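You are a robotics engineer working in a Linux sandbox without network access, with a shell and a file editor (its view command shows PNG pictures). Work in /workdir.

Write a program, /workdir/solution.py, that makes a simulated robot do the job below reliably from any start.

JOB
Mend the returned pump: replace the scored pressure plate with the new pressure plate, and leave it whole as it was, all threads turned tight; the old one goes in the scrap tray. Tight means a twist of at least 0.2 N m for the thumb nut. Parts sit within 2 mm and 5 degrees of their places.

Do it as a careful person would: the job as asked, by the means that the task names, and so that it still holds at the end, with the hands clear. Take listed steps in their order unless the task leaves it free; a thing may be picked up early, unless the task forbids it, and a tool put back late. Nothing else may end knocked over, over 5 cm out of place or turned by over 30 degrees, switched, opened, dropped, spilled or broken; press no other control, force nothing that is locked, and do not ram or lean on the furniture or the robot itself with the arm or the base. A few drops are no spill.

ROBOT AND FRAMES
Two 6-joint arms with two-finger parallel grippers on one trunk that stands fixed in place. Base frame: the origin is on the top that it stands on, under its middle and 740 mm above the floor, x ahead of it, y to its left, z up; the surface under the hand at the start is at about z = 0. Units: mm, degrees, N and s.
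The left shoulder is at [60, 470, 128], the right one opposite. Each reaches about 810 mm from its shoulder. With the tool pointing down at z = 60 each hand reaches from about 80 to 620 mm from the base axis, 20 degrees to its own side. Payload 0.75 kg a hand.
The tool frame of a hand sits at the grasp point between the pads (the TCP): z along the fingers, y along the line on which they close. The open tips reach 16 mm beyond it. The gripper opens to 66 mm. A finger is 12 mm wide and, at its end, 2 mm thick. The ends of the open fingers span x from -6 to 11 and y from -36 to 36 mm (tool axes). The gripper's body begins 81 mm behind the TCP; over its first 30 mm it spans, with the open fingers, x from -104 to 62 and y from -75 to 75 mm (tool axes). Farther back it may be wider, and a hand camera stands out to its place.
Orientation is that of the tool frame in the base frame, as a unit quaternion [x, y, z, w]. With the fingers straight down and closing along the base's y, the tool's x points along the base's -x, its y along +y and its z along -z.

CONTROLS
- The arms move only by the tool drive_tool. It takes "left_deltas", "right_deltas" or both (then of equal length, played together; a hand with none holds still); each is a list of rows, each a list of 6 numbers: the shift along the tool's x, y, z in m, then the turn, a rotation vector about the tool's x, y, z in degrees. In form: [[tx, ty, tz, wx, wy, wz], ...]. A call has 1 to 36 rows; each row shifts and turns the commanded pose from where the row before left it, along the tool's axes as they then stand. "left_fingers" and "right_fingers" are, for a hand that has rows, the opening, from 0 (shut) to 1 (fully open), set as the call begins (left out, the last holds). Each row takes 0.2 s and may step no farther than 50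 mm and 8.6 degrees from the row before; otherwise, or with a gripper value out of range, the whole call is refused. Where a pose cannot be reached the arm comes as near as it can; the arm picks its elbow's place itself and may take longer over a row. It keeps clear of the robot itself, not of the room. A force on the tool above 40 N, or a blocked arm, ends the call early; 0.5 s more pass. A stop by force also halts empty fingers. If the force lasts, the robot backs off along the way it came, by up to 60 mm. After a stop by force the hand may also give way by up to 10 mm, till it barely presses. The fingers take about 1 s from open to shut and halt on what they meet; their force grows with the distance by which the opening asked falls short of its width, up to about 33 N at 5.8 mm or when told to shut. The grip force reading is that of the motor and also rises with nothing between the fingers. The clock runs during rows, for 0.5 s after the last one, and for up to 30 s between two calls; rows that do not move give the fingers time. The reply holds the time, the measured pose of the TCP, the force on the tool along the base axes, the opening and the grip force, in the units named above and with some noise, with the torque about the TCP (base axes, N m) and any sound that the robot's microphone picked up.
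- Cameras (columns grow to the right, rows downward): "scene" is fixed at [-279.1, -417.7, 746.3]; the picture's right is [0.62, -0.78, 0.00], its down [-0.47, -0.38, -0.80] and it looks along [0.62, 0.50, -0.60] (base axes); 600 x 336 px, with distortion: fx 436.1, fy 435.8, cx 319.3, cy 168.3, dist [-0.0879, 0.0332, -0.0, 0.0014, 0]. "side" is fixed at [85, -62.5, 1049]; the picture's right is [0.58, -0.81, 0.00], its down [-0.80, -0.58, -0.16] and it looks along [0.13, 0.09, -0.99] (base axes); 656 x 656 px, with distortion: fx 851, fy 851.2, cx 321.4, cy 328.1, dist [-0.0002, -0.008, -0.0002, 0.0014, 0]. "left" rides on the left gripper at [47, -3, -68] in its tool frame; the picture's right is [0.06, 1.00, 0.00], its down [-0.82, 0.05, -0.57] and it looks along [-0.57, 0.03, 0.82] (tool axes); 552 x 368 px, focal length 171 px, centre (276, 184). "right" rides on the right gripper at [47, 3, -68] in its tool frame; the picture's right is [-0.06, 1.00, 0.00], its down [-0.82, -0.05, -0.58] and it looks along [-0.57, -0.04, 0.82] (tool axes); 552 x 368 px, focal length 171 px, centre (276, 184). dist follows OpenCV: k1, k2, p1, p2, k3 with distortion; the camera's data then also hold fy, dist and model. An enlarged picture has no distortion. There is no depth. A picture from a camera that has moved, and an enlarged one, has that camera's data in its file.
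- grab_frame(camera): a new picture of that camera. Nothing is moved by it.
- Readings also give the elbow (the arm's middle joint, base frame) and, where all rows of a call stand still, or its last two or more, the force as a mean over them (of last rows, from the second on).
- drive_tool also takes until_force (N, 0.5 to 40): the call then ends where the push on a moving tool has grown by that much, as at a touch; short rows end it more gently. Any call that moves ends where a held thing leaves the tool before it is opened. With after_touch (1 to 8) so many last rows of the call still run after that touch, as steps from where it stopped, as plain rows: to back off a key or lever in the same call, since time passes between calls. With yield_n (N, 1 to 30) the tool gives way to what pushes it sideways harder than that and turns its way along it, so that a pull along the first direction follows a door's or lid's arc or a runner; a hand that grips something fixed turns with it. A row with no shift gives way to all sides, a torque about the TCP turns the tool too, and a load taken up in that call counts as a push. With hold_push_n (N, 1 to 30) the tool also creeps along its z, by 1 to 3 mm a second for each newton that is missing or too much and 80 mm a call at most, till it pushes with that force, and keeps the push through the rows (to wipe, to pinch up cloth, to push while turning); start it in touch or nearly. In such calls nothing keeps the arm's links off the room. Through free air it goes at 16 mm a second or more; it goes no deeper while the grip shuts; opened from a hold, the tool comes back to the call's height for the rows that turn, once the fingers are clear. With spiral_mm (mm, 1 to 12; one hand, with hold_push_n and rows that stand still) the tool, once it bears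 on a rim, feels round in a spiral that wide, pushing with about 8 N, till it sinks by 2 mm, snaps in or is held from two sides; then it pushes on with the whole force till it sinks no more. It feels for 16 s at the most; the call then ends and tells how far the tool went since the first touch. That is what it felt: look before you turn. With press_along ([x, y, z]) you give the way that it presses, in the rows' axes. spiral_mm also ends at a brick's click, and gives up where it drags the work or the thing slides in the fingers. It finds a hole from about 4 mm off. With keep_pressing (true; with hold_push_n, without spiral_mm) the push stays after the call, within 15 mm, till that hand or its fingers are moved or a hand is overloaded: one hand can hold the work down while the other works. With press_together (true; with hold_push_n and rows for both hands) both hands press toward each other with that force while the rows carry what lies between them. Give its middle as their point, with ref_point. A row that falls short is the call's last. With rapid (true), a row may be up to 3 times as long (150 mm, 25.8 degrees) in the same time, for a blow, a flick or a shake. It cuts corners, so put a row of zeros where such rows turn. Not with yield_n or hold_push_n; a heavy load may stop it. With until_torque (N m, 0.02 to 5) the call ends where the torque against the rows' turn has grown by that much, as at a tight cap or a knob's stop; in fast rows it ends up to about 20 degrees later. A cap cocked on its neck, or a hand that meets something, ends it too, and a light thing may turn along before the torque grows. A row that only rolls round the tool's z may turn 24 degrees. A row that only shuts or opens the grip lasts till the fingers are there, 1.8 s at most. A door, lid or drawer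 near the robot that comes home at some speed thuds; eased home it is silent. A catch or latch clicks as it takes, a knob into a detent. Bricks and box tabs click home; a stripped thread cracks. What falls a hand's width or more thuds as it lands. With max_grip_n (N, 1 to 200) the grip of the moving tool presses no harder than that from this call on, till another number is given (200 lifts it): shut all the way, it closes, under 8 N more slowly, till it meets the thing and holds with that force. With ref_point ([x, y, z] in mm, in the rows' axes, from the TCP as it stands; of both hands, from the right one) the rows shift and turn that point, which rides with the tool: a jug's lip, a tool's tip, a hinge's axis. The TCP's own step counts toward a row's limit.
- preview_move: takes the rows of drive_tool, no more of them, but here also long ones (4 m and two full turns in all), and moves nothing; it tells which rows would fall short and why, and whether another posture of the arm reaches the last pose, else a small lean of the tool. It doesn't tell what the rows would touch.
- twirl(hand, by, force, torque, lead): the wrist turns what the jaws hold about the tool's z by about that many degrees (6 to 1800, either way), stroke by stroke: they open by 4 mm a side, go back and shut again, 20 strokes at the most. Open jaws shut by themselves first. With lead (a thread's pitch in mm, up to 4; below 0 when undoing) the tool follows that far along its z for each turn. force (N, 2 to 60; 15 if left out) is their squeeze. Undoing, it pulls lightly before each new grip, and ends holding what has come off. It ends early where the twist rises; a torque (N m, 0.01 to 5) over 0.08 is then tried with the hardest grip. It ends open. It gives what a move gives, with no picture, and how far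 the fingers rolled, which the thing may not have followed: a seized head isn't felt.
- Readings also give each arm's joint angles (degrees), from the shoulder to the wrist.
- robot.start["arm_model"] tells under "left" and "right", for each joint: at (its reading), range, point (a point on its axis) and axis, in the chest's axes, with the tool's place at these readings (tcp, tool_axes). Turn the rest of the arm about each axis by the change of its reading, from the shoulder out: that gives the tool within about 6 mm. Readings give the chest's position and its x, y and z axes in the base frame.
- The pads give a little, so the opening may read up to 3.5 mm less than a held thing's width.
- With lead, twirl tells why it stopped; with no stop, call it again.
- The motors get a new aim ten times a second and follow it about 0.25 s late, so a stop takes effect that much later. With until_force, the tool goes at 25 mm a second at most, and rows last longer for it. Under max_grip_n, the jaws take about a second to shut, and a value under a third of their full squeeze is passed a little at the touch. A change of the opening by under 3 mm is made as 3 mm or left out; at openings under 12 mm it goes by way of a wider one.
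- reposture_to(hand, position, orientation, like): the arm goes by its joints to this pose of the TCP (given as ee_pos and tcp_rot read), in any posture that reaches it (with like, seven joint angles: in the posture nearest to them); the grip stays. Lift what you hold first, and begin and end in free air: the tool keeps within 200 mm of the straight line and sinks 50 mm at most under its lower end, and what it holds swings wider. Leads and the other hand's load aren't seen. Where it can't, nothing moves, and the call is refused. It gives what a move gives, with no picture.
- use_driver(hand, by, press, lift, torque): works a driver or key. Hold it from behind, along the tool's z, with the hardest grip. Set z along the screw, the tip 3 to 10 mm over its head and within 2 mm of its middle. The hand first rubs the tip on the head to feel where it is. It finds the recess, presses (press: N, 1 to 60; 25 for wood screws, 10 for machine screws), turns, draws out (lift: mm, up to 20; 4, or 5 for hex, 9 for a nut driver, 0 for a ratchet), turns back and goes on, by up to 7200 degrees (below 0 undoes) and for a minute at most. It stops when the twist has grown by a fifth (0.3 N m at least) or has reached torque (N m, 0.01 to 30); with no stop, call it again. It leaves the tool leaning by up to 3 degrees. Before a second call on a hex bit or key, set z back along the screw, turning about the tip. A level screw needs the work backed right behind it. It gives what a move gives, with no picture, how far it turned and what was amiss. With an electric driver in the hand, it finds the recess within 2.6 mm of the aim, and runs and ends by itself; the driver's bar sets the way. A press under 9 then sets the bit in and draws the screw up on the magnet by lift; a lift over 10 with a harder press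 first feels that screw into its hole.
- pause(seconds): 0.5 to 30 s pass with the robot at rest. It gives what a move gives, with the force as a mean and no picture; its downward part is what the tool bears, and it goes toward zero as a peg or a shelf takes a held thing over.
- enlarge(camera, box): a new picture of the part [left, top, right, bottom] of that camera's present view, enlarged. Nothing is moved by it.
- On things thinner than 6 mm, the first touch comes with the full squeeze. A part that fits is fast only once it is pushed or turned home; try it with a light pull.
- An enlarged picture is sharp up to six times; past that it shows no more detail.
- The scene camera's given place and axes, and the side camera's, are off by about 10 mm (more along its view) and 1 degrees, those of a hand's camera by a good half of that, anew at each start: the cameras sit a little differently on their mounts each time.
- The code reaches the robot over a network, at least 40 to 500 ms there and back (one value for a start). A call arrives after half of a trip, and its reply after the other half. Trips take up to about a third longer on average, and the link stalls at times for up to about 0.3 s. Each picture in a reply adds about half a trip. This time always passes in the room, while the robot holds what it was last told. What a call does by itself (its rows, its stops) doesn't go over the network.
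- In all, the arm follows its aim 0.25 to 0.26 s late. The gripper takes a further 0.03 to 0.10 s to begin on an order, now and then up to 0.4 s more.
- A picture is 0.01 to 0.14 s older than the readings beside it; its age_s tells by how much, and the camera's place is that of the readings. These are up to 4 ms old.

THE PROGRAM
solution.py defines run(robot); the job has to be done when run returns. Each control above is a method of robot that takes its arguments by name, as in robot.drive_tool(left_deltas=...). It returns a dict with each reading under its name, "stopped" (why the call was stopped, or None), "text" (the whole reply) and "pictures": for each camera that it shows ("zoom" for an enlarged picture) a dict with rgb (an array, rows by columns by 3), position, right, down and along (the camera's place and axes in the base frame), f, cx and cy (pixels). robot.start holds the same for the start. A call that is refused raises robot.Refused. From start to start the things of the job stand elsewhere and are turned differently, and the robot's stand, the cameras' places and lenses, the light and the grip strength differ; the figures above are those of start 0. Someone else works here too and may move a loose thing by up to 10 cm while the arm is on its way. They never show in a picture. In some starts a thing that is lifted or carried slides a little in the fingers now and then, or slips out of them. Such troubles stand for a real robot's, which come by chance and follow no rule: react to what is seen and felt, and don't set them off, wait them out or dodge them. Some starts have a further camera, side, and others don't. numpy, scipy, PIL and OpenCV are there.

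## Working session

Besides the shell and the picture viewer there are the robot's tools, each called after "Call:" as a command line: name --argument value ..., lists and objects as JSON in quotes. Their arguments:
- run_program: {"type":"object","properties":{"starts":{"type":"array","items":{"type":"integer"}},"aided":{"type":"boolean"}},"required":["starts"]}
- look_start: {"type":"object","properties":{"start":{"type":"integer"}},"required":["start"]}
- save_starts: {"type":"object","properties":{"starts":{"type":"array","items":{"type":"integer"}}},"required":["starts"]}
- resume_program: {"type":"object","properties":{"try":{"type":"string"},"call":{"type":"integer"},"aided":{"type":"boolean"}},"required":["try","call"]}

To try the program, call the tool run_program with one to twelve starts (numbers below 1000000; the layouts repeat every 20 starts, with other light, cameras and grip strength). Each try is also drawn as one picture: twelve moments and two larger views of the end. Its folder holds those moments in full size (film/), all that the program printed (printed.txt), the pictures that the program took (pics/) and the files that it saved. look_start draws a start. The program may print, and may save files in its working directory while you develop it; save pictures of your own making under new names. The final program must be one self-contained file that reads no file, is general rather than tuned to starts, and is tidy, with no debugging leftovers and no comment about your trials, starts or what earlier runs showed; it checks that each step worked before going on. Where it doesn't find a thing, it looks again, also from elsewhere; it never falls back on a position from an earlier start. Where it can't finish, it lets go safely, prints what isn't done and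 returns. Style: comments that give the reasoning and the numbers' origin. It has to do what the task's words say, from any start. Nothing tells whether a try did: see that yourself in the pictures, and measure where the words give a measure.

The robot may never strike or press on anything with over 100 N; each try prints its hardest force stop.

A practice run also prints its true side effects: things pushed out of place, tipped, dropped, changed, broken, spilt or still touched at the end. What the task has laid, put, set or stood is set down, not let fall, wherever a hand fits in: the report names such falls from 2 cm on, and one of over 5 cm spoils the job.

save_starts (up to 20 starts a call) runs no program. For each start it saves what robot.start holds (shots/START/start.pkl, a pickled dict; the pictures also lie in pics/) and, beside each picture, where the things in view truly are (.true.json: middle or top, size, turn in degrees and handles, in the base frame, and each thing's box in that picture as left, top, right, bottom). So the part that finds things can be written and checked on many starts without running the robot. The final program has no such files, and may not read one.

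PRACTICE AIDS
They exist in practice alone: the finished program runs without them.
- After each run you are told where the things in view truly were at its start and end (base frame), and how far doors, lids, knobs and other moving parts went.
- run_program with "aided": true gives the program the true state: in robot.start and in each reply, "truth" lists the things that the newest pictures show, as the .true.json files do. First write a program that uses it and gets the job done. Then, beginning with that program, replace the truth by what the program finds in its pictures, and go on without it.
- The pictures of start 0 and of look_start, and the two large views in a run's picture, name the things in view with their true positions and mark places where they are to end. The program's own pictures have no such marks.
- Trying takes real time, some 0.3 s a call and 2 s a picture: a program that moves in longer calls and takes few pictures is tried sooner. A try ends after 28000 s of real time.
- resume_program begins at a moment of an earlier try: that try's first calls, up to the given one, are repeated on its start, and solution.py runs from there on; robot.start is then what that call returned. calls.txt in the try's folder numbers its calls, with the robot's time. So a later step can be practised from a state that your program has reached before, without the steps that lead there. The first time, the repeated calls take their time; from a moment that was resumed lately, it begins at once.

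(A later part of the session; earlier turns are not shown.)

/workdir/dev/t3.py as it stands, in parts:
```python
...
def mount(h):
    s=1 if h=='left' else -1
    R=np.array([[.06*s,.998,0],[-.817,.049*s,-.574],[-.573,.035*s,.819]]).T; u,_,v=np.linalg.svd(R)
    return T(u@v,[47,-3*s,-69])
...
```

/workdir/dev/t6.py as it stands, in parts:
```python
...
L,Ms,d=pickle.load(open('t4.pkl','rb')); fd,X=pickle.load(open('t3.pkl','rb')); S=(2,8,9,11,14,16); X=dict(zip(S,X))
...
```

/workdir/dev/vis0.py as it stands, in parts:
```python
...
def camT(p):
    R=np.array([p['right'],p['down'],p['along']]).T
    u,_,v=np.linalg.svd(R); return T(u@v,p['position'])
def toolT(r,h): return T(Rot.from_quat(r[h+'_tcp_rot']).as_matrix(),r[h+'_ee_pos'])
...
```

View /workdir/dev/m1.png

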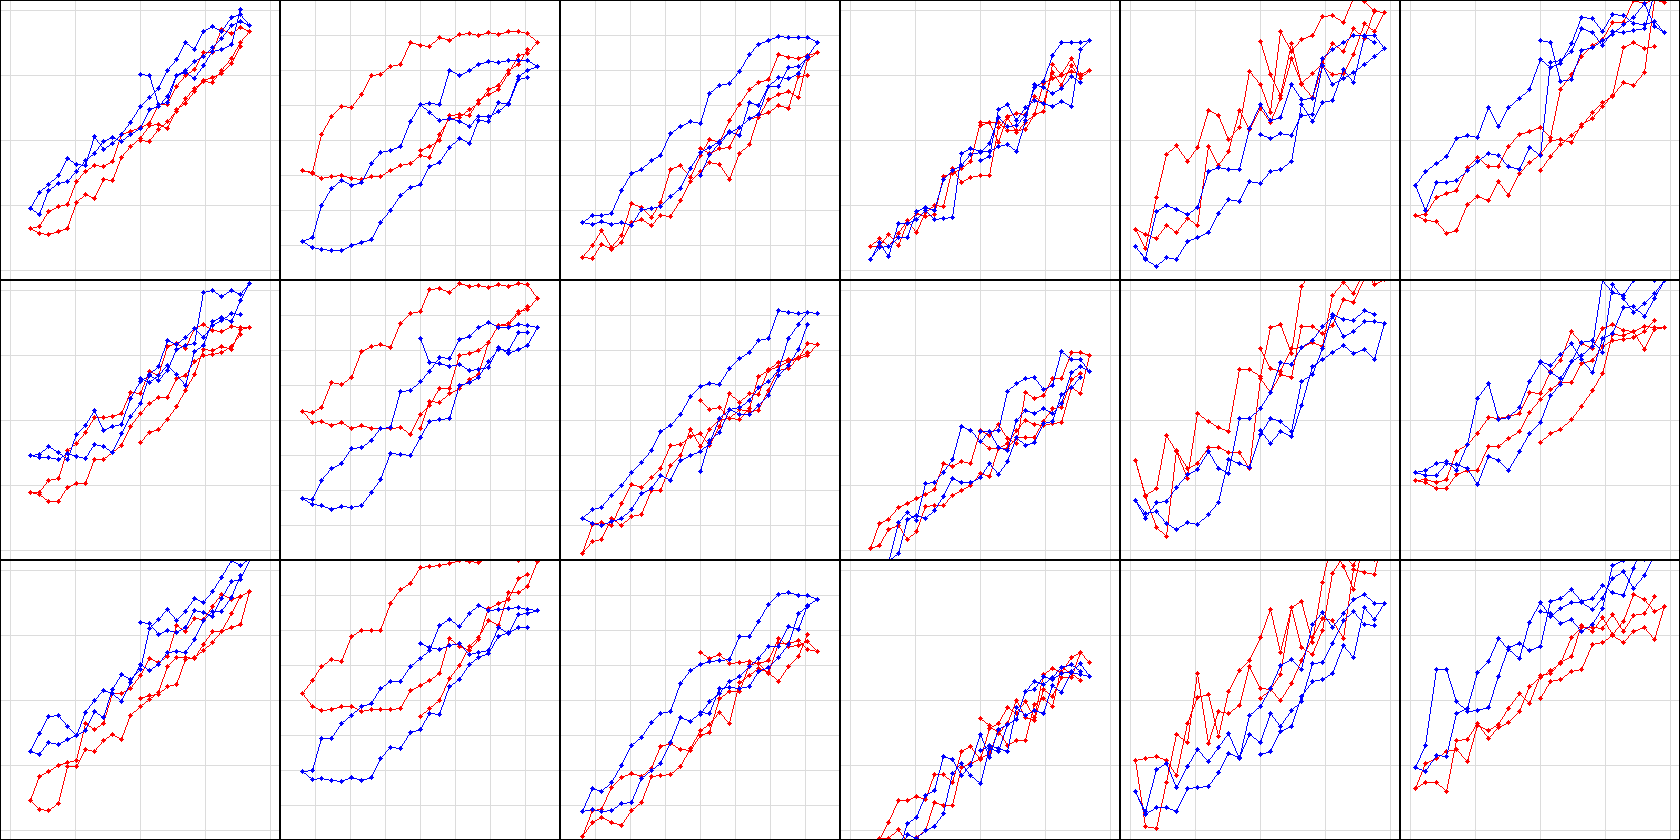

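```bash
cd /workdir/src; cat > a_geom.py <<'EOF'
import itertools

import cv2
import numpy as np
from scipy import ndimage
from scipy.optimize import least_squares

inv = np.linalg.inv
norm = np.linalg.norm


class Trouble(Exception):
    """A step that did not work out."""


# ---------------------------------------------------------------- geometry
# Poses are 4 x 4 matrices; lengths are in mm and angles in degrees.

def frame(rotation, position):
    pose = np.eye(4)
    pose[:3, :3], pose[:3, 3] = rotation, position
    return pose


def motion(six):
    """The pose for a shift and a rotation vector."""
    return frame(cv2.Rodrigues(np.radians(np.asarray(six[3:6], float)))[0], six[:3])


def vector(pose):
    """The shift and the rotation vector of a pose."""
    r = pose[:3, :3]
    axis = np.array([r[2, 1] - r[1, 2], r[0, 2] - r[2, 0], r[1, 0] - r[0, 1]]) / 2
    angle = np.arctan2(norm(axis), (np.trace(r) - 1) / 2)
    turn = cv2.Rodrigues(r)[0].ravel() if angle > 3 else axis / np.sinc(angle / np.pi)
    return np.r_[pose[:3, 3], np.degrees(turn)]


def at(x=0.0, y=0.0, z=0.0, yaw=0.0):
    return motion([x, y, z, 0, 0, yaw])


def apply(pose, points):
    return np.asarray(points) @ pose[:3, :3].T + pose[:3, 3]


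def gap(pose, goal):
    """Shift and turn, in world axes, that lead from one pose to another."""
    return np.r_[goal[:3, 3] - pose[:3, 3], vector(goal @ inv(pose))[3:]]


def yaw_of(pose):
    return np.degrees(np.arctan2(pose[1, 0], pose[0, 0]))


def tilt_of(pose):
    return np.degrees(np.arccos(np.clip(pose[2, 2], -1, 1)))


def wrap(angle, period=360):
    return (angle + period / 2) % period - period / 2


def nearest_rotation(columns):
    u, _, v = np.linalg.svd(np.array(columns, float).T)
    return u @ v


DOWN = frame(np.diag([-1.0, 1.0, -1.0]), (0, 0, 0))    # fingers down, closing along y


EOF
cat > b_shapes.py <<'EOF'
# ---------------------------------------------------------------- shapes
# An edge is a list of samples, each a point and the edge's direction there.

def circle(radius, z, count=36, x=0.0, y=0.0, arc=(0, 360)):
    a = np.radians(arc[0] + (np.arange(count) + 0.5) / count * (arc[1] - arc[0]))
    return np.c_[x + radius * np.cos(a), y + radius * np.sin(a), np.full(count, z),
                 -np.sin(a), np.cos(a), np.zeros(count)]


def line(start, end, count):
    start, way = np.array(start, float), np.subtract(end, start)
    steps = (np.arange(count)[:, None] + 0.5) / count
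    return np.c_[start + steps * way, np.tile(way / norm(way), (count, 1))]


class Shape:
    """What a camera sees of a thing.

    edges: sharp edges. barrels: upright cylinders (x, y, radius, bottom, top) whose
    flanks show as edges. solids: cylinders that hide what is behind them; a sixth
    number is the radius of a bore through one.
    """

    def __init__(self, edges, barrels=(), solids=()):
        self.edges, self.barrels, self.solids = np.vstack(edges), list(barrels), list(solids)

    def __add__(self, other):
        return Shape([self.edges, other.edges], self.barrels + other.barrels, self.solids + other.solids)

    def shifted(self, x=0.0, y=0.0, z=0.0):
        def shift(c):
            return (c[0] + x, c[1] + y, c[2], c[3] + z, c[4] + z, *c[5:])
        return Shape([self.edges + [x, y, z, 0, 0, 0]], map(shift, self.barrels), map(shift, self.solids))

    def outline(self, eye):
        """The edge samples that show from the point eye."""
        found = [self.edges]
        for x, y, radius, bottom, top in self.barrels:
            bearing = np.arctan2(eye[1] - y, eye[0] - x)
            spread = np.arccos(min(radius / np.hypot(eye[0] - x, eye[1] - y), 1))
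            # Seen nearly end on, a flank shrinks to a few pixels.
            for a in (bearing - spread, bearing + spread) if spread > 0.8 else ():
                foot = (x + radius * np.cos(a), y + radius * np.sin(a))
                found.append(line((*foot, bottom), (*foot, top), int((top - bottom) / 4) + 1))
        found = np.vstack(found)
        return found[~self.hides(found[:, :3], eye)]

    def hides(self, points, eye, margin=-0.25):
        """Which points lie behind the solids, each grown by margin."""
        ray = eye - points
        rise = np.where(abs(ray[:, 2]) < 1e-6, 1e-6, ray[:, 2])
        flat = ray[:, 0] + 1j * ray[:, 1]
        hidden = np.zeros(len(points), bool)
        for x, y, radius, bottom, top, *bore in self.solids:
            ends = (np.array([[bottom + 0.25], [top - 0.25]]) - points[:, 2]) / rise
            enter, leave = np.maximum(ends.min(0), 0), np.minimum(ends.max(0), 1)
            start = points[:, 0] - x + 1j * (points[:, 1] - y)
            nearest = np.clip(-(start * flat.conj()).real / (abs(flat) ** 2 + 1e-9), enter, leave)
            hit = (leave > enter) & (abs(start + nearest * flat) < radius + margin)
            if bore:
                hit &= np.maximum(abs(start + enter * flat), abs(start + leave * flat)) > bore[0] - margin
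            hidden |= hit
        return hidden


# The sizes below were measured in enlarged pictures of the parts. The pump's frame has
# its origin on the bench under the shaft, the studs along y and the dowels along x.
STUD_Y, STUD_TOP = 52.0, 117.0
DECK = 66.0                 # the face that plate and cover stand on
COVER_EAR, COVER_TOP = 41.2, 61.2
NUT_HEIGHT = 15.7


def casing(z, inset=0.0):
    """The outline of body and cover: a circle with an ear round each stud."""
    radius, ear = 39 - inset, 13.15 - inset
    a, y = np.degrees(np.arcsin(ear / radius)), np.sqrt(radius ** 2 - ear ** 2)
    return np.vstack([circle(radius, z, 30, arc=(a - 90, 90 - a)), circle(radius, z, 30, arc=(90 + a, 270 - a)),
                      circle(ear, z, 12, y=STUD_Y, arc=(0, 180)), circle(ear, z, 12, y=-STUD_Y, arc=(180, 360))]
                     + [line((i * ear, j * y, z), (i * ear, j * STUD_Y, z), 4) for i in (1, -1) for j in (1, -1)])


def casing_shape(edges, bottom, top):
    ears = [(0, s * y, 13.15, bottom, top) for y in (STUD_Y, 46, 41, 36) for s in (1, -1)]
    round_part = [(0, 0, 39, bottom, top)]
    return Shape(edges, round_part + ears[:2], round_part + ears)


def rounded_box(a, b, corner, z):
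    """A level rectangle of half sides a and b with round corners."""
    i, j = a - corner, b - corner
    return np.vstack([line((s * a, -j, z), (s * a, j, z), int(j / 2.5)) for s in (1, -1)]
                     + [line((-i, s * b, z), (i, s * b, z), int(i / 2.5)) for s in (1, -1)]
                     + [circle(corner, z, 4, x, y, (k * 90, k * 90 + 90))
                        for k, (x, y) in enumerate([(i, j), (-i, j), (-i, -j), (i, -j)])])


STUDS = [(0, s * STUD_Y, 4, DECK, STUD_TOP) for s in (1, -1)]
BODY = casing_shape([casing(47), casing(DECK)], 11, DECK) + Shape(
    [rounded_box(47.5, 84.5, 7.8, 10.7)] + [circle(6.63, 11.7, 16, x, y) for x in (34, -34) for y in (70, -70)],
    STUDS, STUDS + [(-45, 0, 15, 15, 42)])      # foot, bolt washers; the port hides some of them
COVER = casing_shape([casing(COVER_EAR - 1), casing(COVER_EAR, 1)], 0, COVER_EAR - 1) + Shape(
    [circle(20, COVER_EAR), circle(20, COVER_TOP - 1, 48), circle(19, COVER_TOP, 48), circle(10.9, COVER_TOP)],
    [(0, 0, 20, COVER_EAR, COVER_TOP - 1)], [(0, 0, 38, 0, COVER_EAR), (0, 0, 20, COVER_EAR, COVER_TOP - 1)])
NUT = Shape([circle(4.23, NUT_HEIGHT, 30)], [], [(0, 0, 12.3, 0, NUT_HEIGHT)])

TIP = 16.0      # the fingertips lie this far beyond the TCP


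def finger_edges(opening):
    """The fingers' outline as their own camera sees it, in the tool frame."""
    found = []
    for s in (1, -1):
        near, far, heel, outer, back = [(x, s * (opening / 2 + y), z) for x, y, z in (
            (8.41, -0.12, TIP), (-1.61, -0.12, TIP + 0.08), (-22.1, 5.65, -40), (8.41, 1.43, TIP), (13.44, 13.24, -10))]
        found += [line(near, far, 14)[1:-1], line(far, heel, 40)[1:], line(outer, back, 24)[1:]]
    return Shape(found)


def finger_hull(opening, side):
    """Corners of a convex body that holds one finger."""
    corners = np.array([(8.4, -0.1, TIP), (-1.6, -0.1, TIP), (8.4, 1.5, TIP), (-28, 7.3, -56),
                        (18, 24, -33), (-20, 42, -56), (19, 42, -45), (20, 7, -56)])
    return (corners + [0, opening / 2, 0]) * [1, side, 1]


EOF
cat > c_vision.py <<'EOF'
# ---------------------------------------------------------------- seeing

class View:
    """A picture without distortion, and where its camera is thought to be."""

    def __init__(self, picture, camera=None):
        self.rgb, self.f = picture["rgb"], picture["f"]
        self.centre = np.array([picture["cx"], picture["cy"]]) - 0.5
        self.size = np.array(self.rgb.shape[1::-1])
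        self.camera = camera_of(picture) if camera is None else camera
        self.covered = np.zeros(self.rgb.shape[:2], np.uint8)
        self.slopes = self.slopes_at(0.8)
        # Most of a picture is flat, so its median slope is the camera's grain.
        self.grain = max(0.6, float(np.median(norm(self.slopes[0][::4, ::4], axis=2))))
        self.maps = {}

    def slopes_at(self, blur):
        smooth = cv2.GaussianBlur(self.rgb.astype(np.float32), (0, 0), blur)
        return cv2.Scharr(smooth, -1, 1, 0) / 32, cv2.Scharr(smooth, -1, 0, 1) / 32

    def project(self, points):
        local = apply(inv(self.camera), points)
        return local[..., :2] / np.maximum(local[..., 2:], 1e-3) * self.f + self.centre

    def scale(self, point):
        """Pixels per mm at a point."""
        return self.f / max(apply(inv(self.camera), point)[2], 30)

    def cover(self, points):
        """Leave out the part of the picture that a convex body takes up."""
        hull = cv2.convexHull(np.clip(self.project(points), -2e4, 2e4).astype(np.int32))
        cv2.fillConvexPoly(self.covered, hull, 1)
        cv2.polylines(self.covered, [hull], True, 1, 9)

    def shows(self, pixels):
        inside = ((pixels > 3) & (pixels < self.size - 4)).all(-1)
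        index = np.clip(pixels, 0, self.size - 1).astype(int)
        return inside & (self.covered[index[..., 1], index[..., 0]] == 0)

    def outline(self, shape, pose, others=()):
        """A shape's edge samples that nothing hides: own points, pixels, and normals in the picture."""
        eye = self.camera[:3, 3]
        edges = shape.outline(apply(inv(pose), eye))
        for other, place in others:
            edges = edges[~other.hides(apply(inv(place) @ pose, edges[:, :3]), apply(inv(place), eye), 0.8)]
        pixels = self.project(apply(pose, edges[:, :3]))
        along = self.project(apply(pose, edges[:, :3] + 0.01 * edges[:, 3:])) - pixels
        along /= norm(along, axis=1, keepdims=True) + 1e-12
        return edges[:, :3], pixels, along[:, ::-1] * [1, -1]

    def edges_near(self, pixels, normals, reach):
        """Offsets and weights of the picture's edges that cross each normal within reach pixels."""
        steps = np.arange(-np.ceil(reach) - 0.5, np.ceil(reach) + 0.6, 0.5)
        along = normals[:, ::-1] * [-1, 1]
        places = (pixels[:, None] + steps[:, None] * normals[:, None]).astype(np.float32)
        du, dv = (sum(cv2.remap(slope, places + np.float32(side * along[:, None]), None, cv2.INTER_CUBIC)
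                      for side in (-0.8, 0.8)) / 2 for slope in self.slopes)
        across, askew = (norm(du * d[:, None, :1] + dv * d[:, None, 1:], axis=2) for d in (normals, along))
        before, here, after = across[:, :-2], across[:, 1:-1], across[:, 2:]
        peak = (here > before) & (here >= after) & (here > 2.5 * self.grain) & (askew[:, 1:-1] < 0.7 * here)
        offsets = steps[1:-1] + peak * 0.25 * (before - after) / np.minimum(before - 2 * here + after, -1e-6)
        return offsets, peak * here / (here + 5 * self.grain)

    def edge_maps(self, blur):
        """For eight directions, how much each pixel looks like an edge across it (-1 to 1)."""
        if blur not in self.maps:
            du, dv = self.slopes_at(blur)
            uu, vv, uv = (du * du).sum(2), (dv * dv).sum(2), (du * dv).sum(2)
            total = (uu + vv + ((4 + 2 * self.grain) / blur) ** 2) / np.where(self.covered, 1e-9, 1)
            self.maps[blur] = np.array([((uu - vv) * np.cos(a) + 2 * uv * np.sin(a)) / total
                                        for a in np.arange(8) * np.pi / 4], np.float32)
        return self.maps[blur]


def camera_of(picture):
    return frame(nearest_rotation([picture["right"], picture["down"], picture["along"]]), picture["position"])


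def direction_bins(normals):
    return np.round(np.arctan2(normals[:, 1], normals[:, 0]) * 8 / np.pi).astype(int) % 8


def fit(sights, pose, spread, others=(), reaches=(6, 4, 2.5, 1.5), pivot=None):
    """Move a pose until its shape's edges lie on the pictures' edges.

    sights: pairs of view and shape. spread: how far the pose may be off, as shift and
    turn in the frame pivot (the pose itself if left out); 0 holds that freedom fast.
    reaches: search widths in pixels, coarse to fine. Gives the pose and the share of
    the visible outline that was found in the pictures.
    """
    pivot = pose if pivot is None else pivot
    own, spread = inv(pivot) @ pose, np.asarray(spread, float)
    free = np.nonzero(spread)[0]
    change, share = np.zeros(6), 0.0
    for reach in reaches:
        samples = []
        for view, shape in sights:
            points, pixels, normals = view.outline(shape, pivot @ motion(change) @ own, others)
            keep = view.shows(pixels)
            if keep.any():
                samples.append((view, points[keep], pixels[keep], normals[keep]))
        if sum(len(s[1]) for s in samples) < 12:
            return pose, 0.0
        offsets, weights = (np.vstack(part) for part in zip(*[v.edges_near(p, n, reach) for v, _, p, n in samples]))

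        def moved(six):
            now = pivot @ motion(six) @ own
            return np.concatenate([((v.project(apply(now, x)) - p) * n).sum(1) for v, x, p, n in samples])

        slope = np.array([moved(change + 0.01 * np.eye(6)[k]) / 0.01 for k in free]).T
        step, rows = np.zeros(len(free)), np.arange(len(slope))
        for width in reach * np.array([0.6, 0.45, 0.35, 0.3]):
            misses = offsets - (slope @ step)[:, None]
            pull = weights / (1 + (misses / width) ** 2)
            best = pull.argmax(1)
            # Neighbouring samples err together, so each counts as good to 1 px only.
            weighted = slope.T * pull[rows, best] / max(1.0, width ** 2)
            step += np.linalg.solve(weighted @ slope + np.diag(spread[free] ** -2),
                                    weighted @ misses[rows, best] - (change[free] + step) / spread[free] ** 2)
        change[free] += step
        misses = offsets - (slope @ step)[:, None]
        share = float(((weights > 0) * np.exp(-0.5 * (misses / 0.7) ** 2)).max(1).mean())
    return pivot @ motion(change) @ own, share


def slide(view, shape, pose, reach, others=(), blur=1.5):
    """Slide a shape across the picture, by up to reach pixels, to where it fits best."""
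    points, pixels, normals = view.outline(shape, pose, others)
    keep = ((pixels > 0) & (pixels < view.size - 1)).all(1)
    if keep.sum() < 12:
        return pose, -1.0
    maps, span = np.pad(view.edge_maps(blur), ((0, 0), (reach, reach), (reach, reach))), 2 * reach + 1
    score = np.zeros((span, span), np.float32)
    for (u, v), k in zip(np.round(pixels[keep]).astype(int), direction_bins(normals[keep])):
        score += maps[k, v:v + span, u:u + span]
    shift = np.array(np.unravel_index(score.argmax(), score.shape))[::-1] - reach
    shift = view.camera[:3, :2] @ shift / view.scale(apply(pose, points[keep].mean(0)))
    return at(*shift) @ pose, float(score.max() / keep.sum())


def best_of(results):
    return max(results, key=lambda result: result[1])


EOF
cat > d_arm.py <<'EOF'
# ---------------------------------------------------------------- the arms

JOINTS = [0, 1, 3, 4, 5, 6]     # the third of the seven readings is no joint on this arm
FULL_OPENING = 66.0


class Arm:
    """One arm with its hand camera.

    The motors' readings miss the true pose by millimetres and degrees, so all poses
    here are in a world frame tied to the pump: each sight of the pump refines a model
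    of joint offsets that turns readings into such poses.
    """

    def __init__(self, robot, side):
        self.robot, self.side = robot, side
        model = robot.start["arm_model"][side]
        chest = frame(nearest_rotation(robot.start["chest axes"]), robot.start["chest position"])
        self.zero = np.array(model["at"])[JOINTS]
        self.limits = np.array(model["range"])[JOINTS]
        self.points = apply(chest, np.array(model["point"])[JOINTS])
        axes = np.array(model["axis"])[JOINTS] @ chest[:3, :3].T
        self.axes = axes / norm(axes, axis=1, keepdims=True)
        self.tool = chest @ frame(nearest_rotation(model["tool_axes"]), model["tcp"])
        self.lens = robot.start["pictures"][side]
        self.mount = inv(self.tool) @ camera_of(self.lens)
        self.errors = np.zeros(10)      # six joint offsets, then shift and yaw of the stand
        self.rest = np.eye(4)           # what the model left unexplained at the last sight
        self.sightings = []
        self.read(robot.start)
        self.restart()

    # -- kinematics

    def chain(self, joints):
        """The tool's pose for joint angles, and its change per degree of each joint."""
        pose, points, axes = np.eye(4), [], []
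        for point, axis, angle in zip(self.points, self.axes, joints - self.zero):
            points.append(apply(pose, point))
            axes.append(pose[:3, :3] @ axis)
            turn = cv2.Rodrigues(axis * np.radians(angle))[0]
            pose = pose @ frame(turn, point - turn @ point)
        pose = pose @ self.tool
        return pose, np.c_[np.radians(np.cross(axes, pose[:3, 3] - points)), axes].T

    def stand(self, errors):
        middle = at(250, 50)    # turning about the work area keeps yaw and shift apart
        return middle @ at(*errors[6:]) @ inv(middle)

    def pose_at(self, joints):
        return self.rest @ self.stand(self.errors) @ self.chain(joints + self.errors[:6])[0]

    @property
    def pose(self):
        return self.pose_at(self.joints)

    def solve(self, goal, start=None):
        """The joint angles for a pose, or None if it is out of reach."""
        goal = inv(self.rest @ self.stand(self.errors)) @ goal
        joints = (self.joints if start is None else start) + self.errors[:6]
        for _ in range(30):
            pose, rates = self.chain(joints)
            miss = gap(pose, goal)
            if norm(miss) < 0.01:
                joints = wrap(joints - self.errors[:6])
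                inside = (joints > self.limits[:, 0] + 4) & (joints < self.limits[:, 1] - 4)
                return joints if inside.all() else None
            step = np.linalg.solve(rates.T @ rates + 1e-4 * np.eye(6), rates.T @ miss)
            joints = joints + step * min(1, 20 / abs(step).max())
        return None

    def learn(self, pose):
        """Take in that the tool was seen to be at this pose."""
        self.sightings.append((self.joints, pose))
        kept = []
        for joints, seen in self.sightings[::-1]:
            if all(abs(joints - other).max() > 3 for other, _ in kept):
                kept.append((joints, seen))
        self.sightings = kept[:16][::-1]
        spread = np.array([0.6, 0.6, 0.9, 2.5, 2.5, 3, 12, 12, 1.5, 3])   # the wrist joints err most

        def misfit(errors):
            stand = self.stand(errors)
            return np.concatenate([gap(stand @ self.chain(joints + errors[:6])[0], seen) / ([0.3] * 3 + [0.2] * 3)
                                   for joints, seen in self.sightings] + [errors / spread])

        self.errors = least_squares(misfit, self.errors, loss="soft_l1", f_scale=2, max_nfev=8).x
        self.rest = np.eye(4)
        self.rest = at(*gap(self.pose, pose)[:3])

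    # -- readings

    def read(self, reply):
        self.reply = reply
        self.opening = reply[self.side + "_gripper_width"]
        self.force = np.array(reply.get(self.side + "_mean force", reply[self.side + "_wrist_force"]))
        # The angles come in steps of 0.1 degree, nearly 1 mm; the TCP's position is finer.
        joints = np.array(reply[self.side + "_joint angles"])[JOINTS]
        pose, rates = self.chain(joints)
        miss = np.array(reply[self.side + "_ee_pos"]) - pose[:3, 3]
        self.joints = joints + rates[:3].T @ np.linalg.solve(rates[:3] @ rates[:3].T + 0.5 * np.eye(3), miss)

    def restart(self):
        """After a stop the controller aims about where the arm is, with the slack unknown."""
        self.aim = self.joints.copy()
        self.way = np.zeros(6)          # the way each joint was last driven
        self.sag = np.zeros(6)          # aim less reading, in the middle of the slack

    def slack(self, joints):
        """How far each joint trails its aim, from sweeps to and fro; the shoulder's friction grows with its load."""
        return np.array([0.12, np.clip(0.56 + 0.007 * joints[1], 0.35, 0.9), 0.27, 0.05, 0.1, 0.18])

    # -- moving

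    def play(self, path, **options):
        """Drive through joint angles, a row each, leading every joint by its slack."""
        for first in range(0, len(path), 36):
            before = last = self.joints
            rows, aimed = [], self.chain(self.aim)[0]
            for joints in path[first:first + 36]:
                moves = abs(joints - last) > 0.02
                self.way = np.where(moves, np.sign(joints - last), self.way)
                last = np.where(moves, joints, last)
                self.aim = np.where(moves, joints + self.sag + self.way * self.slack(joints), self.aim)
                pose = self.chain(self.aim)[0]
                rows.append((vector(inv(aimed) @ pose) / [1000, 1000, 1000, 1, 1, 1]).tolist())
                aimed = pose
            self.read(self.robot.drive_tool(**{self.side + "_deltas": rows}, **options))
            if self.reply["stopped"]:
                self.restart()
                return self.reply["stopped"]
            trail = self.aim - self.joints - self.way * self.slack(self.joints)
            self.sag = np.where(last != before, trail, self.sag)
        return None

    def go(self, goal, pace=20.0, straight=True, **options):
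        """Move to a pose at up to pace mm a row, on a line or else joint by joint."""
        end = self.solve(goal)
        if end is None:
            raise Trouble("a place is out of the %s arm's reach" % self.side)
        start, way = self.pose, gap(self.pose, goal)
        turn = norm(way[3:]) if straight else abs(end - self.joints)[[0, 3, 5]].sum()
        count = int(max(norm(way[:3]) / pace, turn / 7) * 1.5) + 1
        shares = np.linspace(0, 1, count + 1)[1:]
        path = []
        for share in shares * shares * (3 - 2 * shares):
            joints = self.joints + share * (end - self.joints)
            if straight:
                turned = motion(np.r_[0, 0, 0, share * way[3:]])[:3, :3] @ start[:3, :3]
                exact = self.solve(frame(turned, start[:3, 3] + share * way[:3]), joints)
                joints = joints if exact is None else exact
            path.append(joints)
        return self.play(path + [end] * (count > 2), **options)

    def nudge(self, goal, point, **options):
        """One small step toward a pose, exact above all for the level place of a point of the tool.

        A big joint that has to turn round lands least surely, so the wrist takes over where it can.
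        """
        here = self.pose @ at(*point)
        rates = np.array([gap(here, self.pose_at(self.joints + 0.1 * e) @ at(*point)) / 0.1 for e in np.eye(6)]).T
        weight = 1 / np.array([0.15, 0.15, 0.6, 0.3, 0.3, 0.25])
        rates, miss = rates * weight[:, None], gap(here, goal @ at(*point)) * weight
        choices = []
        for used in itertools.product((0, 1), (0, 1), (0, 1), (1,), (1,), (0, 1)):
            step = np.linalg.lstsq(rates * used, miss, rcond=None)[0] * used
            bother = np.where(step * self.way > 0, 0.3, 1.0) * [2, 4, 3, 0, 0, 0.7] @ used
            choices.append((step, -np.sum((rates @ step - miss) ** 2) - bother))
        return self.play([self.joints + best_of(choices)[0]], **options)

    def settle(self, goal, within=0.4, point=(0, 0, TIP), height=1.0):
        """Nudge until a point of the tool is that near its place; tells whether it got there."""
        for _ in range(12):
            miss = gap(self.pose @ at(*point), goal @ at(*point))
            if norm(miss[:2]) < within and abs(miss[2]) < height and norm(miss[3:]) < 0.4 + within:
                return True
            if self.nudge(goal, point):
                break
        return False

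    def fingers(self, opening, **options):
        self.play([self.joints], **{self.side + "_fingers": min(1.0, opening / FULL_OPENING)}, **options)

    # -- looking

    def look(self, points=None, most=4.0):
        """A picture from the hand, enlarged up to most times round some points of the world."""
        camera = self.pose @ self.mount
        view = View(enlarged(self.robot, self.side, self.lens, camera, points, most), camera)
        for side in (1, -1):
            view.cover(apply(self.pose, finger_hull(self.opening, side)))
        return view

    def find_camera(self):
        """Find how the camera sits on its mount from the fingers' outline at two openings."""
        sights = []
        tips = [(x, y, z) for x, z in ((20, TIP), (-15, -5)) for y in (-45, 45)]
        for opening, points in ((24, None), (FULL_OPENING, tips), (FULL_OPENING, None)):
            if abs(self.opening - opening) > 1:
                self.fingers(opening)
            picture = enlarged(self.robot, self.side, self.lens, self.mount, points, 3)
            sights.append((View(picture, self.mount), finger_edges(self.opening)))
        guesses = [slide(*sights[-1], at(*(depth * self.mount[:3, 2])), 32) for depth in range(-20, 21, 2)]
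        guesses.sort(key=lambda guess: -guess[1])
        tool, share = best_of([fit(sights, guess, [5, 5, 5, 0.6, 0.6, 0.6], reaches=(8, 5, 3, 2, 1.5))
                               for guess, _ in guesses[:4]])
        if share > 0.6:
            self.mount = inv(tool) @ self.mount
        return share > 0.6


def enlarged(robot, name, lens, camera, points, most):
    """Have a camera enlarge the box round some points (or give all it sees), without distortion."""
    size = np.array(lens["rgb"].shape[1::-1])
    low, high = np.zeros(2), size
    if points is not None:
        local = apply(inv(camera), points)
        pixels = local[:, :2] / np.maximum(local[:, 2:], 10) * lens["f"] + [lens["cx"], lens["cy"]]
        low, high = np.clip(pixels.min(0), 0, size), np.clip(pixels.max(0), 0, size)
    # Keep the picture's own shape exactly, so that the pixels stay square.
    unit = size // np.gcd(*size)
    span = np.minimum(np.ceil(max(((high - low) / unit).max(), size[0] / unit[0] / most)) * unit, size)
    corner = np.clip(np.round((low + high - span) / 2), 0, size - span)
    box = [int(value) for value in np.r_[corner, corner + span]]
    return robot.enlarge(camera=name, box=box)["pictures"]["zoom"]


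EOF
cat > z_dev.py <<'EOF'


# ================= development only
import pickle as _pk, time as _time, traceback as _tb
np.set_printoptions(precision=2, suppress=True, linewidth=200)
_LOG = []
_N = [0, 0.0]
def dlog(*a):
    if _LOG: print('[%d %.0f]' % tuple(_N), *a, file=_LOG[0], flush=True)
class _Proxy:
    def __init__(s, r): s._r = r; s.start = r.start; s.Refused = r.Refused; s.calls = []; s.truth = r.start.get('truth')
    def __getattr__(s, n):
        f = getattr(s._r, n)
        def g(**k):
            try: r = f(**k)
            except Exception as e:
                dlog('REFUSED', n, e); raise
            _N[0] += 1; _N[1] = r.get('t', _N[1])
            for p in r['pictures'].values(): p['n'] = _N[0]
            if r.get('truth'): s.truth = r['truth']
            s.calls.append((n, k, {a: b for a, b in r.items() if a != 'pictures'}))
            extra = [l for l in r['text'].split('\n') if not l.startswith(('t:', 'left_', 'right_', 'chest', 'left joints', 'right joints', 'taken')) and 'of its own' not in l]
            if extra or r['stopped']: dlog('  >>', n, {a: b for a, b in k.items() if 'deltas' not in a}, r['stopped'], extra)
            return r
        return g
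_run, _vinit = run, View.__init__
_VIEWS = {}
def _vi(s, picture, camera=None):
    _vinit(s, picture, camera); s.n = picture.get('n', 0)
View.__init__ = _vi
_look = Arm.look
def _lk(s, *a, **k):
    v = _look(s, *a, **k); _VIEWS[v.n] = dict(camera=v.camera.copy(), pose=s.pose, opening=s.opening, joints=s.joints, mount=s.mount); return v
Arm.look = _lk
_settle = Arm.settle
def _st(s, goal, within=0.4, point=(0, 0, TIP), **k):
    n = _N[0]; e0 = gap(s.pose @ at(*point), goal @ at(*point)); r = _settle(s, goal, within, point, **k)
    dlog('  settle', r, _N[0] - n, e0[:3], '->', gap(s.pose @ at(*point), goal @ at(*point))); return r
Arm.settle = _st
def run(robot):
    _LOG.append(open('log.txt', 'w')); p = _Proxy(robot); t = _time.time()
    try: _run(p)
    except BaseException:
        dlog(_tb.format_exc()); print(_tb.format_exc()[-600:])
    finally:
        _pk.dump(dict(calls=p.calls, views=_VIEWS), open('calls.pkl', 'wb')); dlog('real', _time.time() - t)
EOF
cat > x_explore.py <<'EOF'
def run(robot):
    tr={t['name']:t for t in robot.start['truth']}
    P=at(*tr['pump cover']['centre'][:2])
    a,b=Arm(robot,'left'),Arm(robot,'right')
    b.go(at(280,-400,280)@DOWN,straight=False)
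    a.go(P@at(0,0,230)@DOWN,straight=False)
    dlog(a.find_camera(),a.mount[:3,3])
    nuts=[NUT.shifted(0,s*52,107.2) for s in (1,-1)]
    S=BODY+COVER.shifted(z=66)+nuts[0]+nuts[1]
    box=apply(P,[(x,y,z) for x,y0,z in ((-55,92,0),(55,92,0),(-45,70,125),(45,70,125)) for y in (y0,-y0)])
    v=a.look(box,2)
    c=P@at(z=110)
    G=sorted([slide(v,S,c@motion([0,0,dz,rx,ry,rz])@inv(c)@P,70) for dz in (0,) for rx in (-3,0,3) for ry in (-3,0,3) for rz in (-4,0,4)],key=lambda g:-g[1])
    seen,sh=best_of([fit([(v,S)],g,[10,10,10,3,3,3],reaches=(8,5,3,2,1.5),pivot=c) for g,_ in G[:8]])
    dlog('lock',sh,vector(inv(P)@seen)); a.learn(P@inv(seen)@a.pose)
    def track(S,others=()):
        v=a.look(box); seen,sh=fit([(v,S)],P,[2,2,2,1,1,1],others,pivot=a.pose); t=P@inv(seen)@a.pose
        dlog('track %.2f'%sh,gap(a.pose,t))
        if sh>.5: a.learn(t)
    a.go(P@at(0,0,170)@DOWN); track(S); dlog(a.errors)
    for k,s in enumerate((1,-1)):
        g=P@at(0,52*s,107.2+2+TIP,-90*0)@DOWN
        a.fingers(38)
        g=P@at(0,52*s,107.2+2+TIP,-90)@DOWN
        a.go(at(z=40)@g); a.go(at(z=22)@g); track(S); a.settle(at(z=20)@g); a.go(g,5); a.settle(g); track(S); a.settle(g)
        a.look(apply(P@at(0,52*s,115),[(x,y,0) for x in (-25,25) for y in (-25,25)]))
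        for i in range(4):
            r=robot.twirl(hand='left',by=-1800,lead=-1.25,force=25); a.read(r); a.restart(); dlog(a.opening,a.joints,gap(g,a.pose),a.force)
            a.look(apply(P@at(0,52*s,120),[(x,y,0) for x in (-30,30) for y in (-30,30)])); dlog([t for t in robot.truth if 'nut' in t['name'] or 'cover' in t['name']])
            if a.opening<27: break
        break
EOF
cat > ../mk.sh <<'EOF'
#!/bin/bash
cd /workdir/src; cat a_geom.py b_shapes.py c_vision.py d_arm.py "$@" > ../solution.py; python3 -m py_compile ../solution.py
EOF
chmod +x ../mk.sh; ../mk.sh x_explore.py z_dev.py
```

```text
(no output)
```

Call:
run_program --starts '[2]' --aided true

```text
start 2: the program ran to its end; ended at 297 s after 36 calls; force stops 0; side effects: none; picture: runs/007_start2/film.png
truly, at the start (base frame, mm): new pressure plate middle [188.0, -16.0, 15.0], turned 76.0 degrees; pump cover middle [315.0, 100.0, 97.0], turned -90.0 degrees; thumb nut middle [315.0, 152.0, 115.0], turned -90.0 degrees; thumb nut middle [315.0, 48.0, 115.0], turned -90.0 degrees; scrap top [370.0, -190.0, 4.0], turned -90.0 degrees; scrap tray middle [370.0, -190.0, 14.0], turned -90.0 degrees; leaflet middle [562.0, 173.0, 133.0], turned -93.0 degrees
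truly, at the end (base frame, mm): new pressure plate middle [188.0, -16.0, 15.0], turned 76.0 degrees; pump cover middle [315.0, 100.0, 97.0], turned -90.0 degrees; thumb nut middle [315.0, 152.0, 123.0], turned -17.0 degrees; thumb nut middle [315.0, 48.0, 115.0], turned -90.0 degrees; scrap top [370.0, -190.0, 4.0], turned -90.0 degrees; leaflet middle [562.0, 173.0, 133.0], turned -93.0 degrees; scrap tray middle [370.0, -190.0, 14.0], turned -90.0 degrees; low stacking crate middle [660.0, -390.0, 55.0], turned -91.0 degrees
```

```bash
cd /workdir/runs; cat 007_start2/log.txt
```

```text
[7 11] True [ 47.11  -2.69 -66.23]
[8 11] lock 0.787498520660954 [ -8.89 -14.18   0.46  -2.78   1.12  -1.52]
[10 14] track 0.80 [-0.18  0.23 -0.01  0.26  0.14 -0.02]
[10 14] [ 0.03  0.04  0.01 -2.49  1.65  1.01  0.77 -6.26  0.13  0.17]
[14 21] track 0.81 [ 1.33 -0.24 -0.32  0.17  0.22 -0.12]
[20 26]   settle True 6 [-0.97 -0.65 -2.65] -> [-0.28  0.08 -0.27 -0.44 -0.05  0.11]
[22 29]   settle True 1 [-0.24  0.56 -0.7 ] -> [ 0.28  0.13  0.98 -0.23 -0.41  0.16]
[23 29] track 0.79 [-0.02  0.02 -0.49  0.04  0.1  -0.08]
[27 32]   settle True 4 [0.3  0.11 1.47] -> [-0.08 -0.06 -0.56  0.18 -0.07 -0.06]
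[29 103]   >> twirl {'hand': 'left', 'by': -1800, 'lead': -1.25, 'force': 25} None ['fingers rolled: -430.0', 'strokes: 6']
[29 103] 58.8 [ 50.87   9.69  96.89   2.39  70.5  143.8 ] [   0.09    0.68    2.18    1.05   -1.23 -175.96] [-0.04  0.26 -0.24]
[30 103] [{'name': 'pump cover', 'centre': [315.0, 100.0, 97.0], 'size': [130.0, 77.0, 61.0], 'yaw': -90.0, 'tilt': 0, 'foot_top_z': [66.0, 127.0]}, {'name': 'thumb nut', 'centre': [315.0, 152.0, 116.0], 'size': [25.0, 25.0, 16.0], 'yaw': -37.0, 'tilt': 0, 'foot_top_z': [108.0, 124.0]}, {'name': 'thumb nut', 'centre': [315.0, 48.0, 115.0], 'size': [25.0, 25.0, 16.0], 'yaw': -90.0, 'tilt': 0, 'foot_top_z': [107.0, 123.0]}]
[31 169]   >> twirl {'hand': 'left', 'by': -1800, 'lead': -1.25, 'force': 25} None ['fingers rolled: -730.0', 'strokes: 5']
[31 169] 38.4 [ 51.11   9.99  96.61   2.2   70.51 152.2 ] [   0.11   -1.03    1.51    1.11   -1.08 -167.85] [-0.05 -0.03  0.01]
[32 169] [{'name': 'pump cover', 'centre': [315.0, 100.0, 97.0], 'size': [130.0, 77.0, 61.0], 'yaw': -90.0, 'tilt': 0, 'foot_top_z': [66.0, 127.0]}, {'name': 'thumb nut', 'centre': [315.0, 152.0, 119.0], 'size': [25.0, 25.0, 16.0], 'yaw': -24.0, 'tilt': 0, 'foot_top_z': [111.0, 127.0]}, {'name': 'thumb nut', 'centre': [315.0, 48.0, 115.0], 'size': [25.0, 25.0, 16.0], 'yaw': -90.0, 'tilt': 0, 'foot_top_z': [107.0, 123.0]}]
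[33 233]   >> twirl {'hand': 'left', 'by': -1800, 'lead': -1.25, 'force': 25} None ['fingers rolled: -720.0', 'strokes: 5']
[33 233] 38.4 [ 51.2    9.89  96.84   1.9   70.43 150.5 ] [  -0.14   -0.13    1.06    1.46   -0.78 -169.74] [-0.18 -0.02 -0.16]
[34 233] [{'name': 'pump cover', 'centre': [315.0, 100.0, 97.0], 'size': [130.0, 77.0, 61.0], 'yaw': -90.0, 'tilt': 0, 'foot_top_z': [66.0, 127.0]}, {'name': 'thumb nut', 'centre': [315.0, 152.0, 121.0], 'size': [25.0, 25.0, 16.0], 'yaw': -21.0, 'tilt': 0, 'foot_top_z': [113.0, 129.0]}, {'name': 'thumb nut', 'centre': [315.0, 48.0, 115.0], 'size': [25.0, 25.0, 16.0], 'yaw': -90.0, 'tilt': 0, 'foot_top_z': [107.0, 123.0]}]
[35 296]   >> twirl {'hand': 'left', 'by': -1800, 'lead': -1.25, 'force': 25} None ['fingers rolled: -720.0', 'strokes: 5']
[35 296] 38.6 [ 51.29   9.66  96.64   1.6   70.88 149.8 ] [  -0.18    0.58    3.6     1.82   -0.51 -170.6 ] [-0.94  1.06 -0.1 ]
[36 296] [{'name': 'pump cover', 'centre': [315.0, 100.0, 97.0], 'size': [130.0, 77.0, 61.0], 'yaw': -90.0, 'tilt': 0, 'foot_top_z': [66.0, 127.0]}, {'name': 'thumb nut', 'centre': [315.0, 152.0, 123.0], 'size': [25.0, 25.0, 16.0], 'yaw': -17.0, 'tilt': 0, 'foot_top_z': [115.0, 131.0]}, {'name': 'thumb nut', 'centre': [315.0, 48.0, 115.0], 'size': [25.0, 25.0, 16.0], 'yaw': -90.0, 'tilt': 0, 'foot_top_z': [107.0, 123.0]}]
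[36 296] real 360.63123893737793
```

```bash
cd /workdir/src; python3 - <<'EOF'
s=open('d_arm.py').read()
s=s.replace("""        self.lens = robot""","""        # The last joint rolls the tool about its own z: make that exact.
        self.points[5] = self.tool[:3, 3]
        self.axes[5] = self.tool[:3, 2] * np.sign(self.axes[5] @ self.tool[:3, 2])
        self.lens = robot""")
s=s.replace("1, 1, 1]).tolist())","1, 1, 1]).round(7).tolist())")
open('d_arm.py','w').write(s)
s=open('x_explore.py').read()
i=s.index("    for k,s in enumerate((1,-1)):")
s=s[:i]+'''    def near(r=30,z=8): return apply(a.pose,[(x,y,z) for x in (-r,r) for y in (-r,r)])
    def tru(): dlog([(t['name'],t['centre'],t['yaw'],t['tilt'],t['foot_top_z']) for t in robot.truth if 'centre' in t and t['name'][:4] not in ('leaf','scra','low ')])
    def roll(to,fingers,wait=2):
        n=int(abs(to-a.joints[5])/23)+1
        a.play([a.joints]*wait+[np.r_[a.joints[:5],q] for q in np.linspace(a.joints[5],to,n+1)[1:]],left_fingers=fingers/66)
    spots=[at(P[0,3]+10,P[1,3]+190),at(P[0,3]-50,P[1,3]+190)]
    C=BODY+COVER.shifted(z=66)
    for k,s in enumerate((1,-1)):
        a.fingers(34)
        g=P@at(0,52*s,107.2+3+TIP,-90)@DOWN
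        a.go(at(z=60)@g,straight=False); a.go(at(z=22)@g); track(C,[(n,P) for n in nuts]); a.settle(at(z=20)@g,1); a.go(g,5); a.settle(g)
        roll(-165,34,0)
        for i in range(14):
            g=P@at(0,52*s,107.2+3+TIP+i*1.15,yaw_of(a.pose@DOWN))@DOWN
            a.settle(g,.6)
            roll(165,0); dlog('stroke',i,a.opening,a.reply['left_grip_force'],gap(g,a.pose)[:3],a.force,a.reply['left_moment'])
            if i>=6:
                z0=a.pose[2,3]; a.go(at(z=8)@a.pose,4); dlog('pull',a.pose[2,3]-z0,a.force); a.look(near()); tru()
                if a.pose[2,3]-z0>5: break
                a.sag=sag0
            sag0=a.sag.copy()
            if i==0: a.look(near()); tru()
            roll(-165,34)
        a.go(at(z=40)@a.pose); g=spots[k]@at(z=3+TIP)@DOWN
        a.go(at(z=150)@g,straight=False); a.go(at(z=8)@g); a.look(near()); a.settle(at(z=6)@g,1); a.look(); tru(); dlog(a.pose[:3,3])
        for j in range(3): a.go(at(z=-4)@a.pose,4); dlog(a.pose[:3,3],a.force)
        a.fingers(40); a.go(at(z=40)@g); a.look(near(30,48)); a.go(at(z=160)@g); tru()
    g=P@at(0,0,107.2+3+TIP,0)@DOWN
    a.fingers(56); a.go(at(z=60)@g,straight=False); a.go(at(z=25)@g); track(C); a.settle(at(z=22)@g,1); a.go(g,5); a.settle(g); track(C); a.fingers(0); dlog(a.opening); track(C)
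    for z in (15,30,45,60,80):
        a.go(at(z=z)@g,5); dlog(gap(g,a.pose),a.force); a.look(box); tru()
    g=at(P[0,3]-110,P[1,3]+110,41.2+3+TIP,0)@DOWN
    a.go(at(z=150)@g,straight=False); a.go(at(z=8)@g); a.look(); a.settle(at(z=6)@g,1)
    for j in range(3): a.go(at(z=-4)@a.pose,4); dlog(a.pose[:3,3],a.force)
    a.fingers(66); a.go(at(z=60)@g); a.look(near(80,70)); a.go(at(z=130)@g); tru()
    inner=apply(P,[(x,y,z) for x in (-35,35) for y in (-35,35) for z in (66,100)])
    for g in (at(0,0,150),at(0,0,150,-90),at(-30,0,140)@motion([0,0,0,0,-25,0])):
        a.go(P@g@DOWN); a.look(box); a.look(inner)
    dlog(robot.truth)
'''
open('x_explore.py','w').write(s)
EOF
../mk.sh x_explore.py z_dev.py
```

```text
(no output)
```

Call:
run_program --starts '[2,1,17]' --aided true

```text
start 2: the program ran to its end; ended at 281 s after 158 calls; force stops 0; side effects: none; picture: runs/008_start2/film.png
truly, at the start (base frame, mm): new pressure plate middle [188.0, -16.0, 15.0], turned 76.0 degrees; pump cover middle [315.0, 100.0, 97.0], turned -90.0 degrees; thumb nut middle [315.0, 152.0, 115.0], turned -90.0 degrees; thumb nut middle [315.0, 48.0, 115.0], turned -90.0 degrees; scrap top [370.0, -190.0, 4.0], turned -90.0 degrees; scrap tray middle [370.0, -190.0, 14.0], turned -90.0 degrees; leaflet middle [562.0, 173.0, 133.0], turned -93.0 degrees
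truly, at the end (base frame, mm): new pressure plate middle [188.0, -16.0, 15.0], turned 76.0 degrees; plate spring middle [315.0, 100.0, 82.0], turned -90.0 degrees; backing ring middle [315.0, 100.0, 93.0], turned -90.0 degrees; pump cover middle [204.0, 211.0, 31.0], turned -90.0 degrees; thumb nut middle [324.0, 290.0, 8.0], turned -60.0 degrees; thumb nut middle [263.0, 289.0, 8.0], turned -59.0 degrees; scored pressure plate middle [315.0, 100.0, 81.0], turned -90.0 degrees; scrap top [370.0, -190.0, 4.0], turned -90.0 degrees; leaflet middle [562.0, 173.0, 133.0], turned -93.0 degrees; scrap tray middle [370.0, -190.0, 14.0], turned -90.0 degrees; low stacking crate middle [660.0, -390.0, 55.0], turned -91.0 degrees

start 1: the program ran to its end; ended at 409 s after 220 calls; force stops 0; side effects: none; picture: runs/008_start1/film.png
truly, at the start (base frame, mm): new pressure plate middle [144.0, -186.0, 15.0], turned -94.0 degrees; pump cover middle [315.0, 50.0, 97.0], turned -90.0 degrees; thumb nut middle [315.0, 102.0, 115.0], turned -90.0 degrees; thumb nut middle [315.0, -2.0, 115.0], turned -90.0 degrees; scrap top [370.0, -240.0, 4.0], turned -90.0 degrees; scrap tray middle [370.0, -240.0, 14.0], turned -90.0 degrees; leaflet middle [550.0, 62.0, 133.0], turned -99.0 degrees
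truly, at the end (base frame, mm): new pressure plate middle [144.0, -186.0, 15.0], turned -94.0 degrees; plate spring middle [315.0, 50.0, 82.0], turned -90.0 degrees; backing ring middle [315.0, 50.0, 93.0], turned -90.0 degrees; pump cover middle [203.0, 159.0, 31.0], turned -88.0 degrees; thumb nut middle [329.0, 236.0, 8.0], turned -54.0 degrees; thumb nut middle [266.0, 236.0, 8.0], turned -54.0 degrees; scored pressure plate middle [315.0, 50.0, 81.0], turned -90.0 degrees; scrap top [370.0, -240.0, 4.0], turned -90.0 degrees; leaflet middle [550.0, 62.0, 133.0], turned -99.0 degrees; scrap tray middle [370.0, -240.0, 14.0], turned -90.0 degrees; low stacking crate middle [660.0, -440.0, 55.0], turned -91.0 degrees

start 17: the program ran to its end; ended at 327 s after 200 calls; force stops 1, the hardest at 40 N; side effects: none; picture: runs/008_start17/film.png
truly, at the start (base frame, mm): new pressure plate middle [192.0, -94.0, 15.0], turned -104.0 degrees; pump cover middle [315.0, 50.0, 97.0], turned -90.0 degrees; thumb nut middle [315.0, 102.0, 115.0], turned -90.0 degrees; thumb nut middle [315.0, -2.0, 115.0], turned -90.0 degrees; scrap top [358.0, -126.0, 4.0], turned 79.0 degrees; scrap tray middle [358.0, -126.0, 14.0], turned 79.0 degrees; leaflet middle [589.0, 47.0, 133.0], turned -84.0 degrees
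truly, at the end (base frame, mm): new pressure plate middle [192.0, -94.0, 15.0], turned -104.0 degrees; plate spring middle [315.0, 50.0, 82.0], turned -90.0 degrees; backing ring middle [315.0, 50.0, 93.0], turned -90.0 degrees; pump cover middle [205.0, 158.0, 31.0], turned -90.0 degrees; thumb nut middle [326.0, 240.0, 8.0], turned -61.0 degrees; thumb nut middle [265.0, 239.0, 8.0], turned -90.0 degrees; scored pressure plate middle [315.0, 50.0, 81.0], turned -90.0 degrees; scrap top [358.0, -126.0, 4.0], turned 79.0 degrees; scrap tray middle [358.0, -126.0, 14.0], turned 79.0 degrees; leaflet middle [589.0, 47.0, 133.0], turned -84.0 degrees
```

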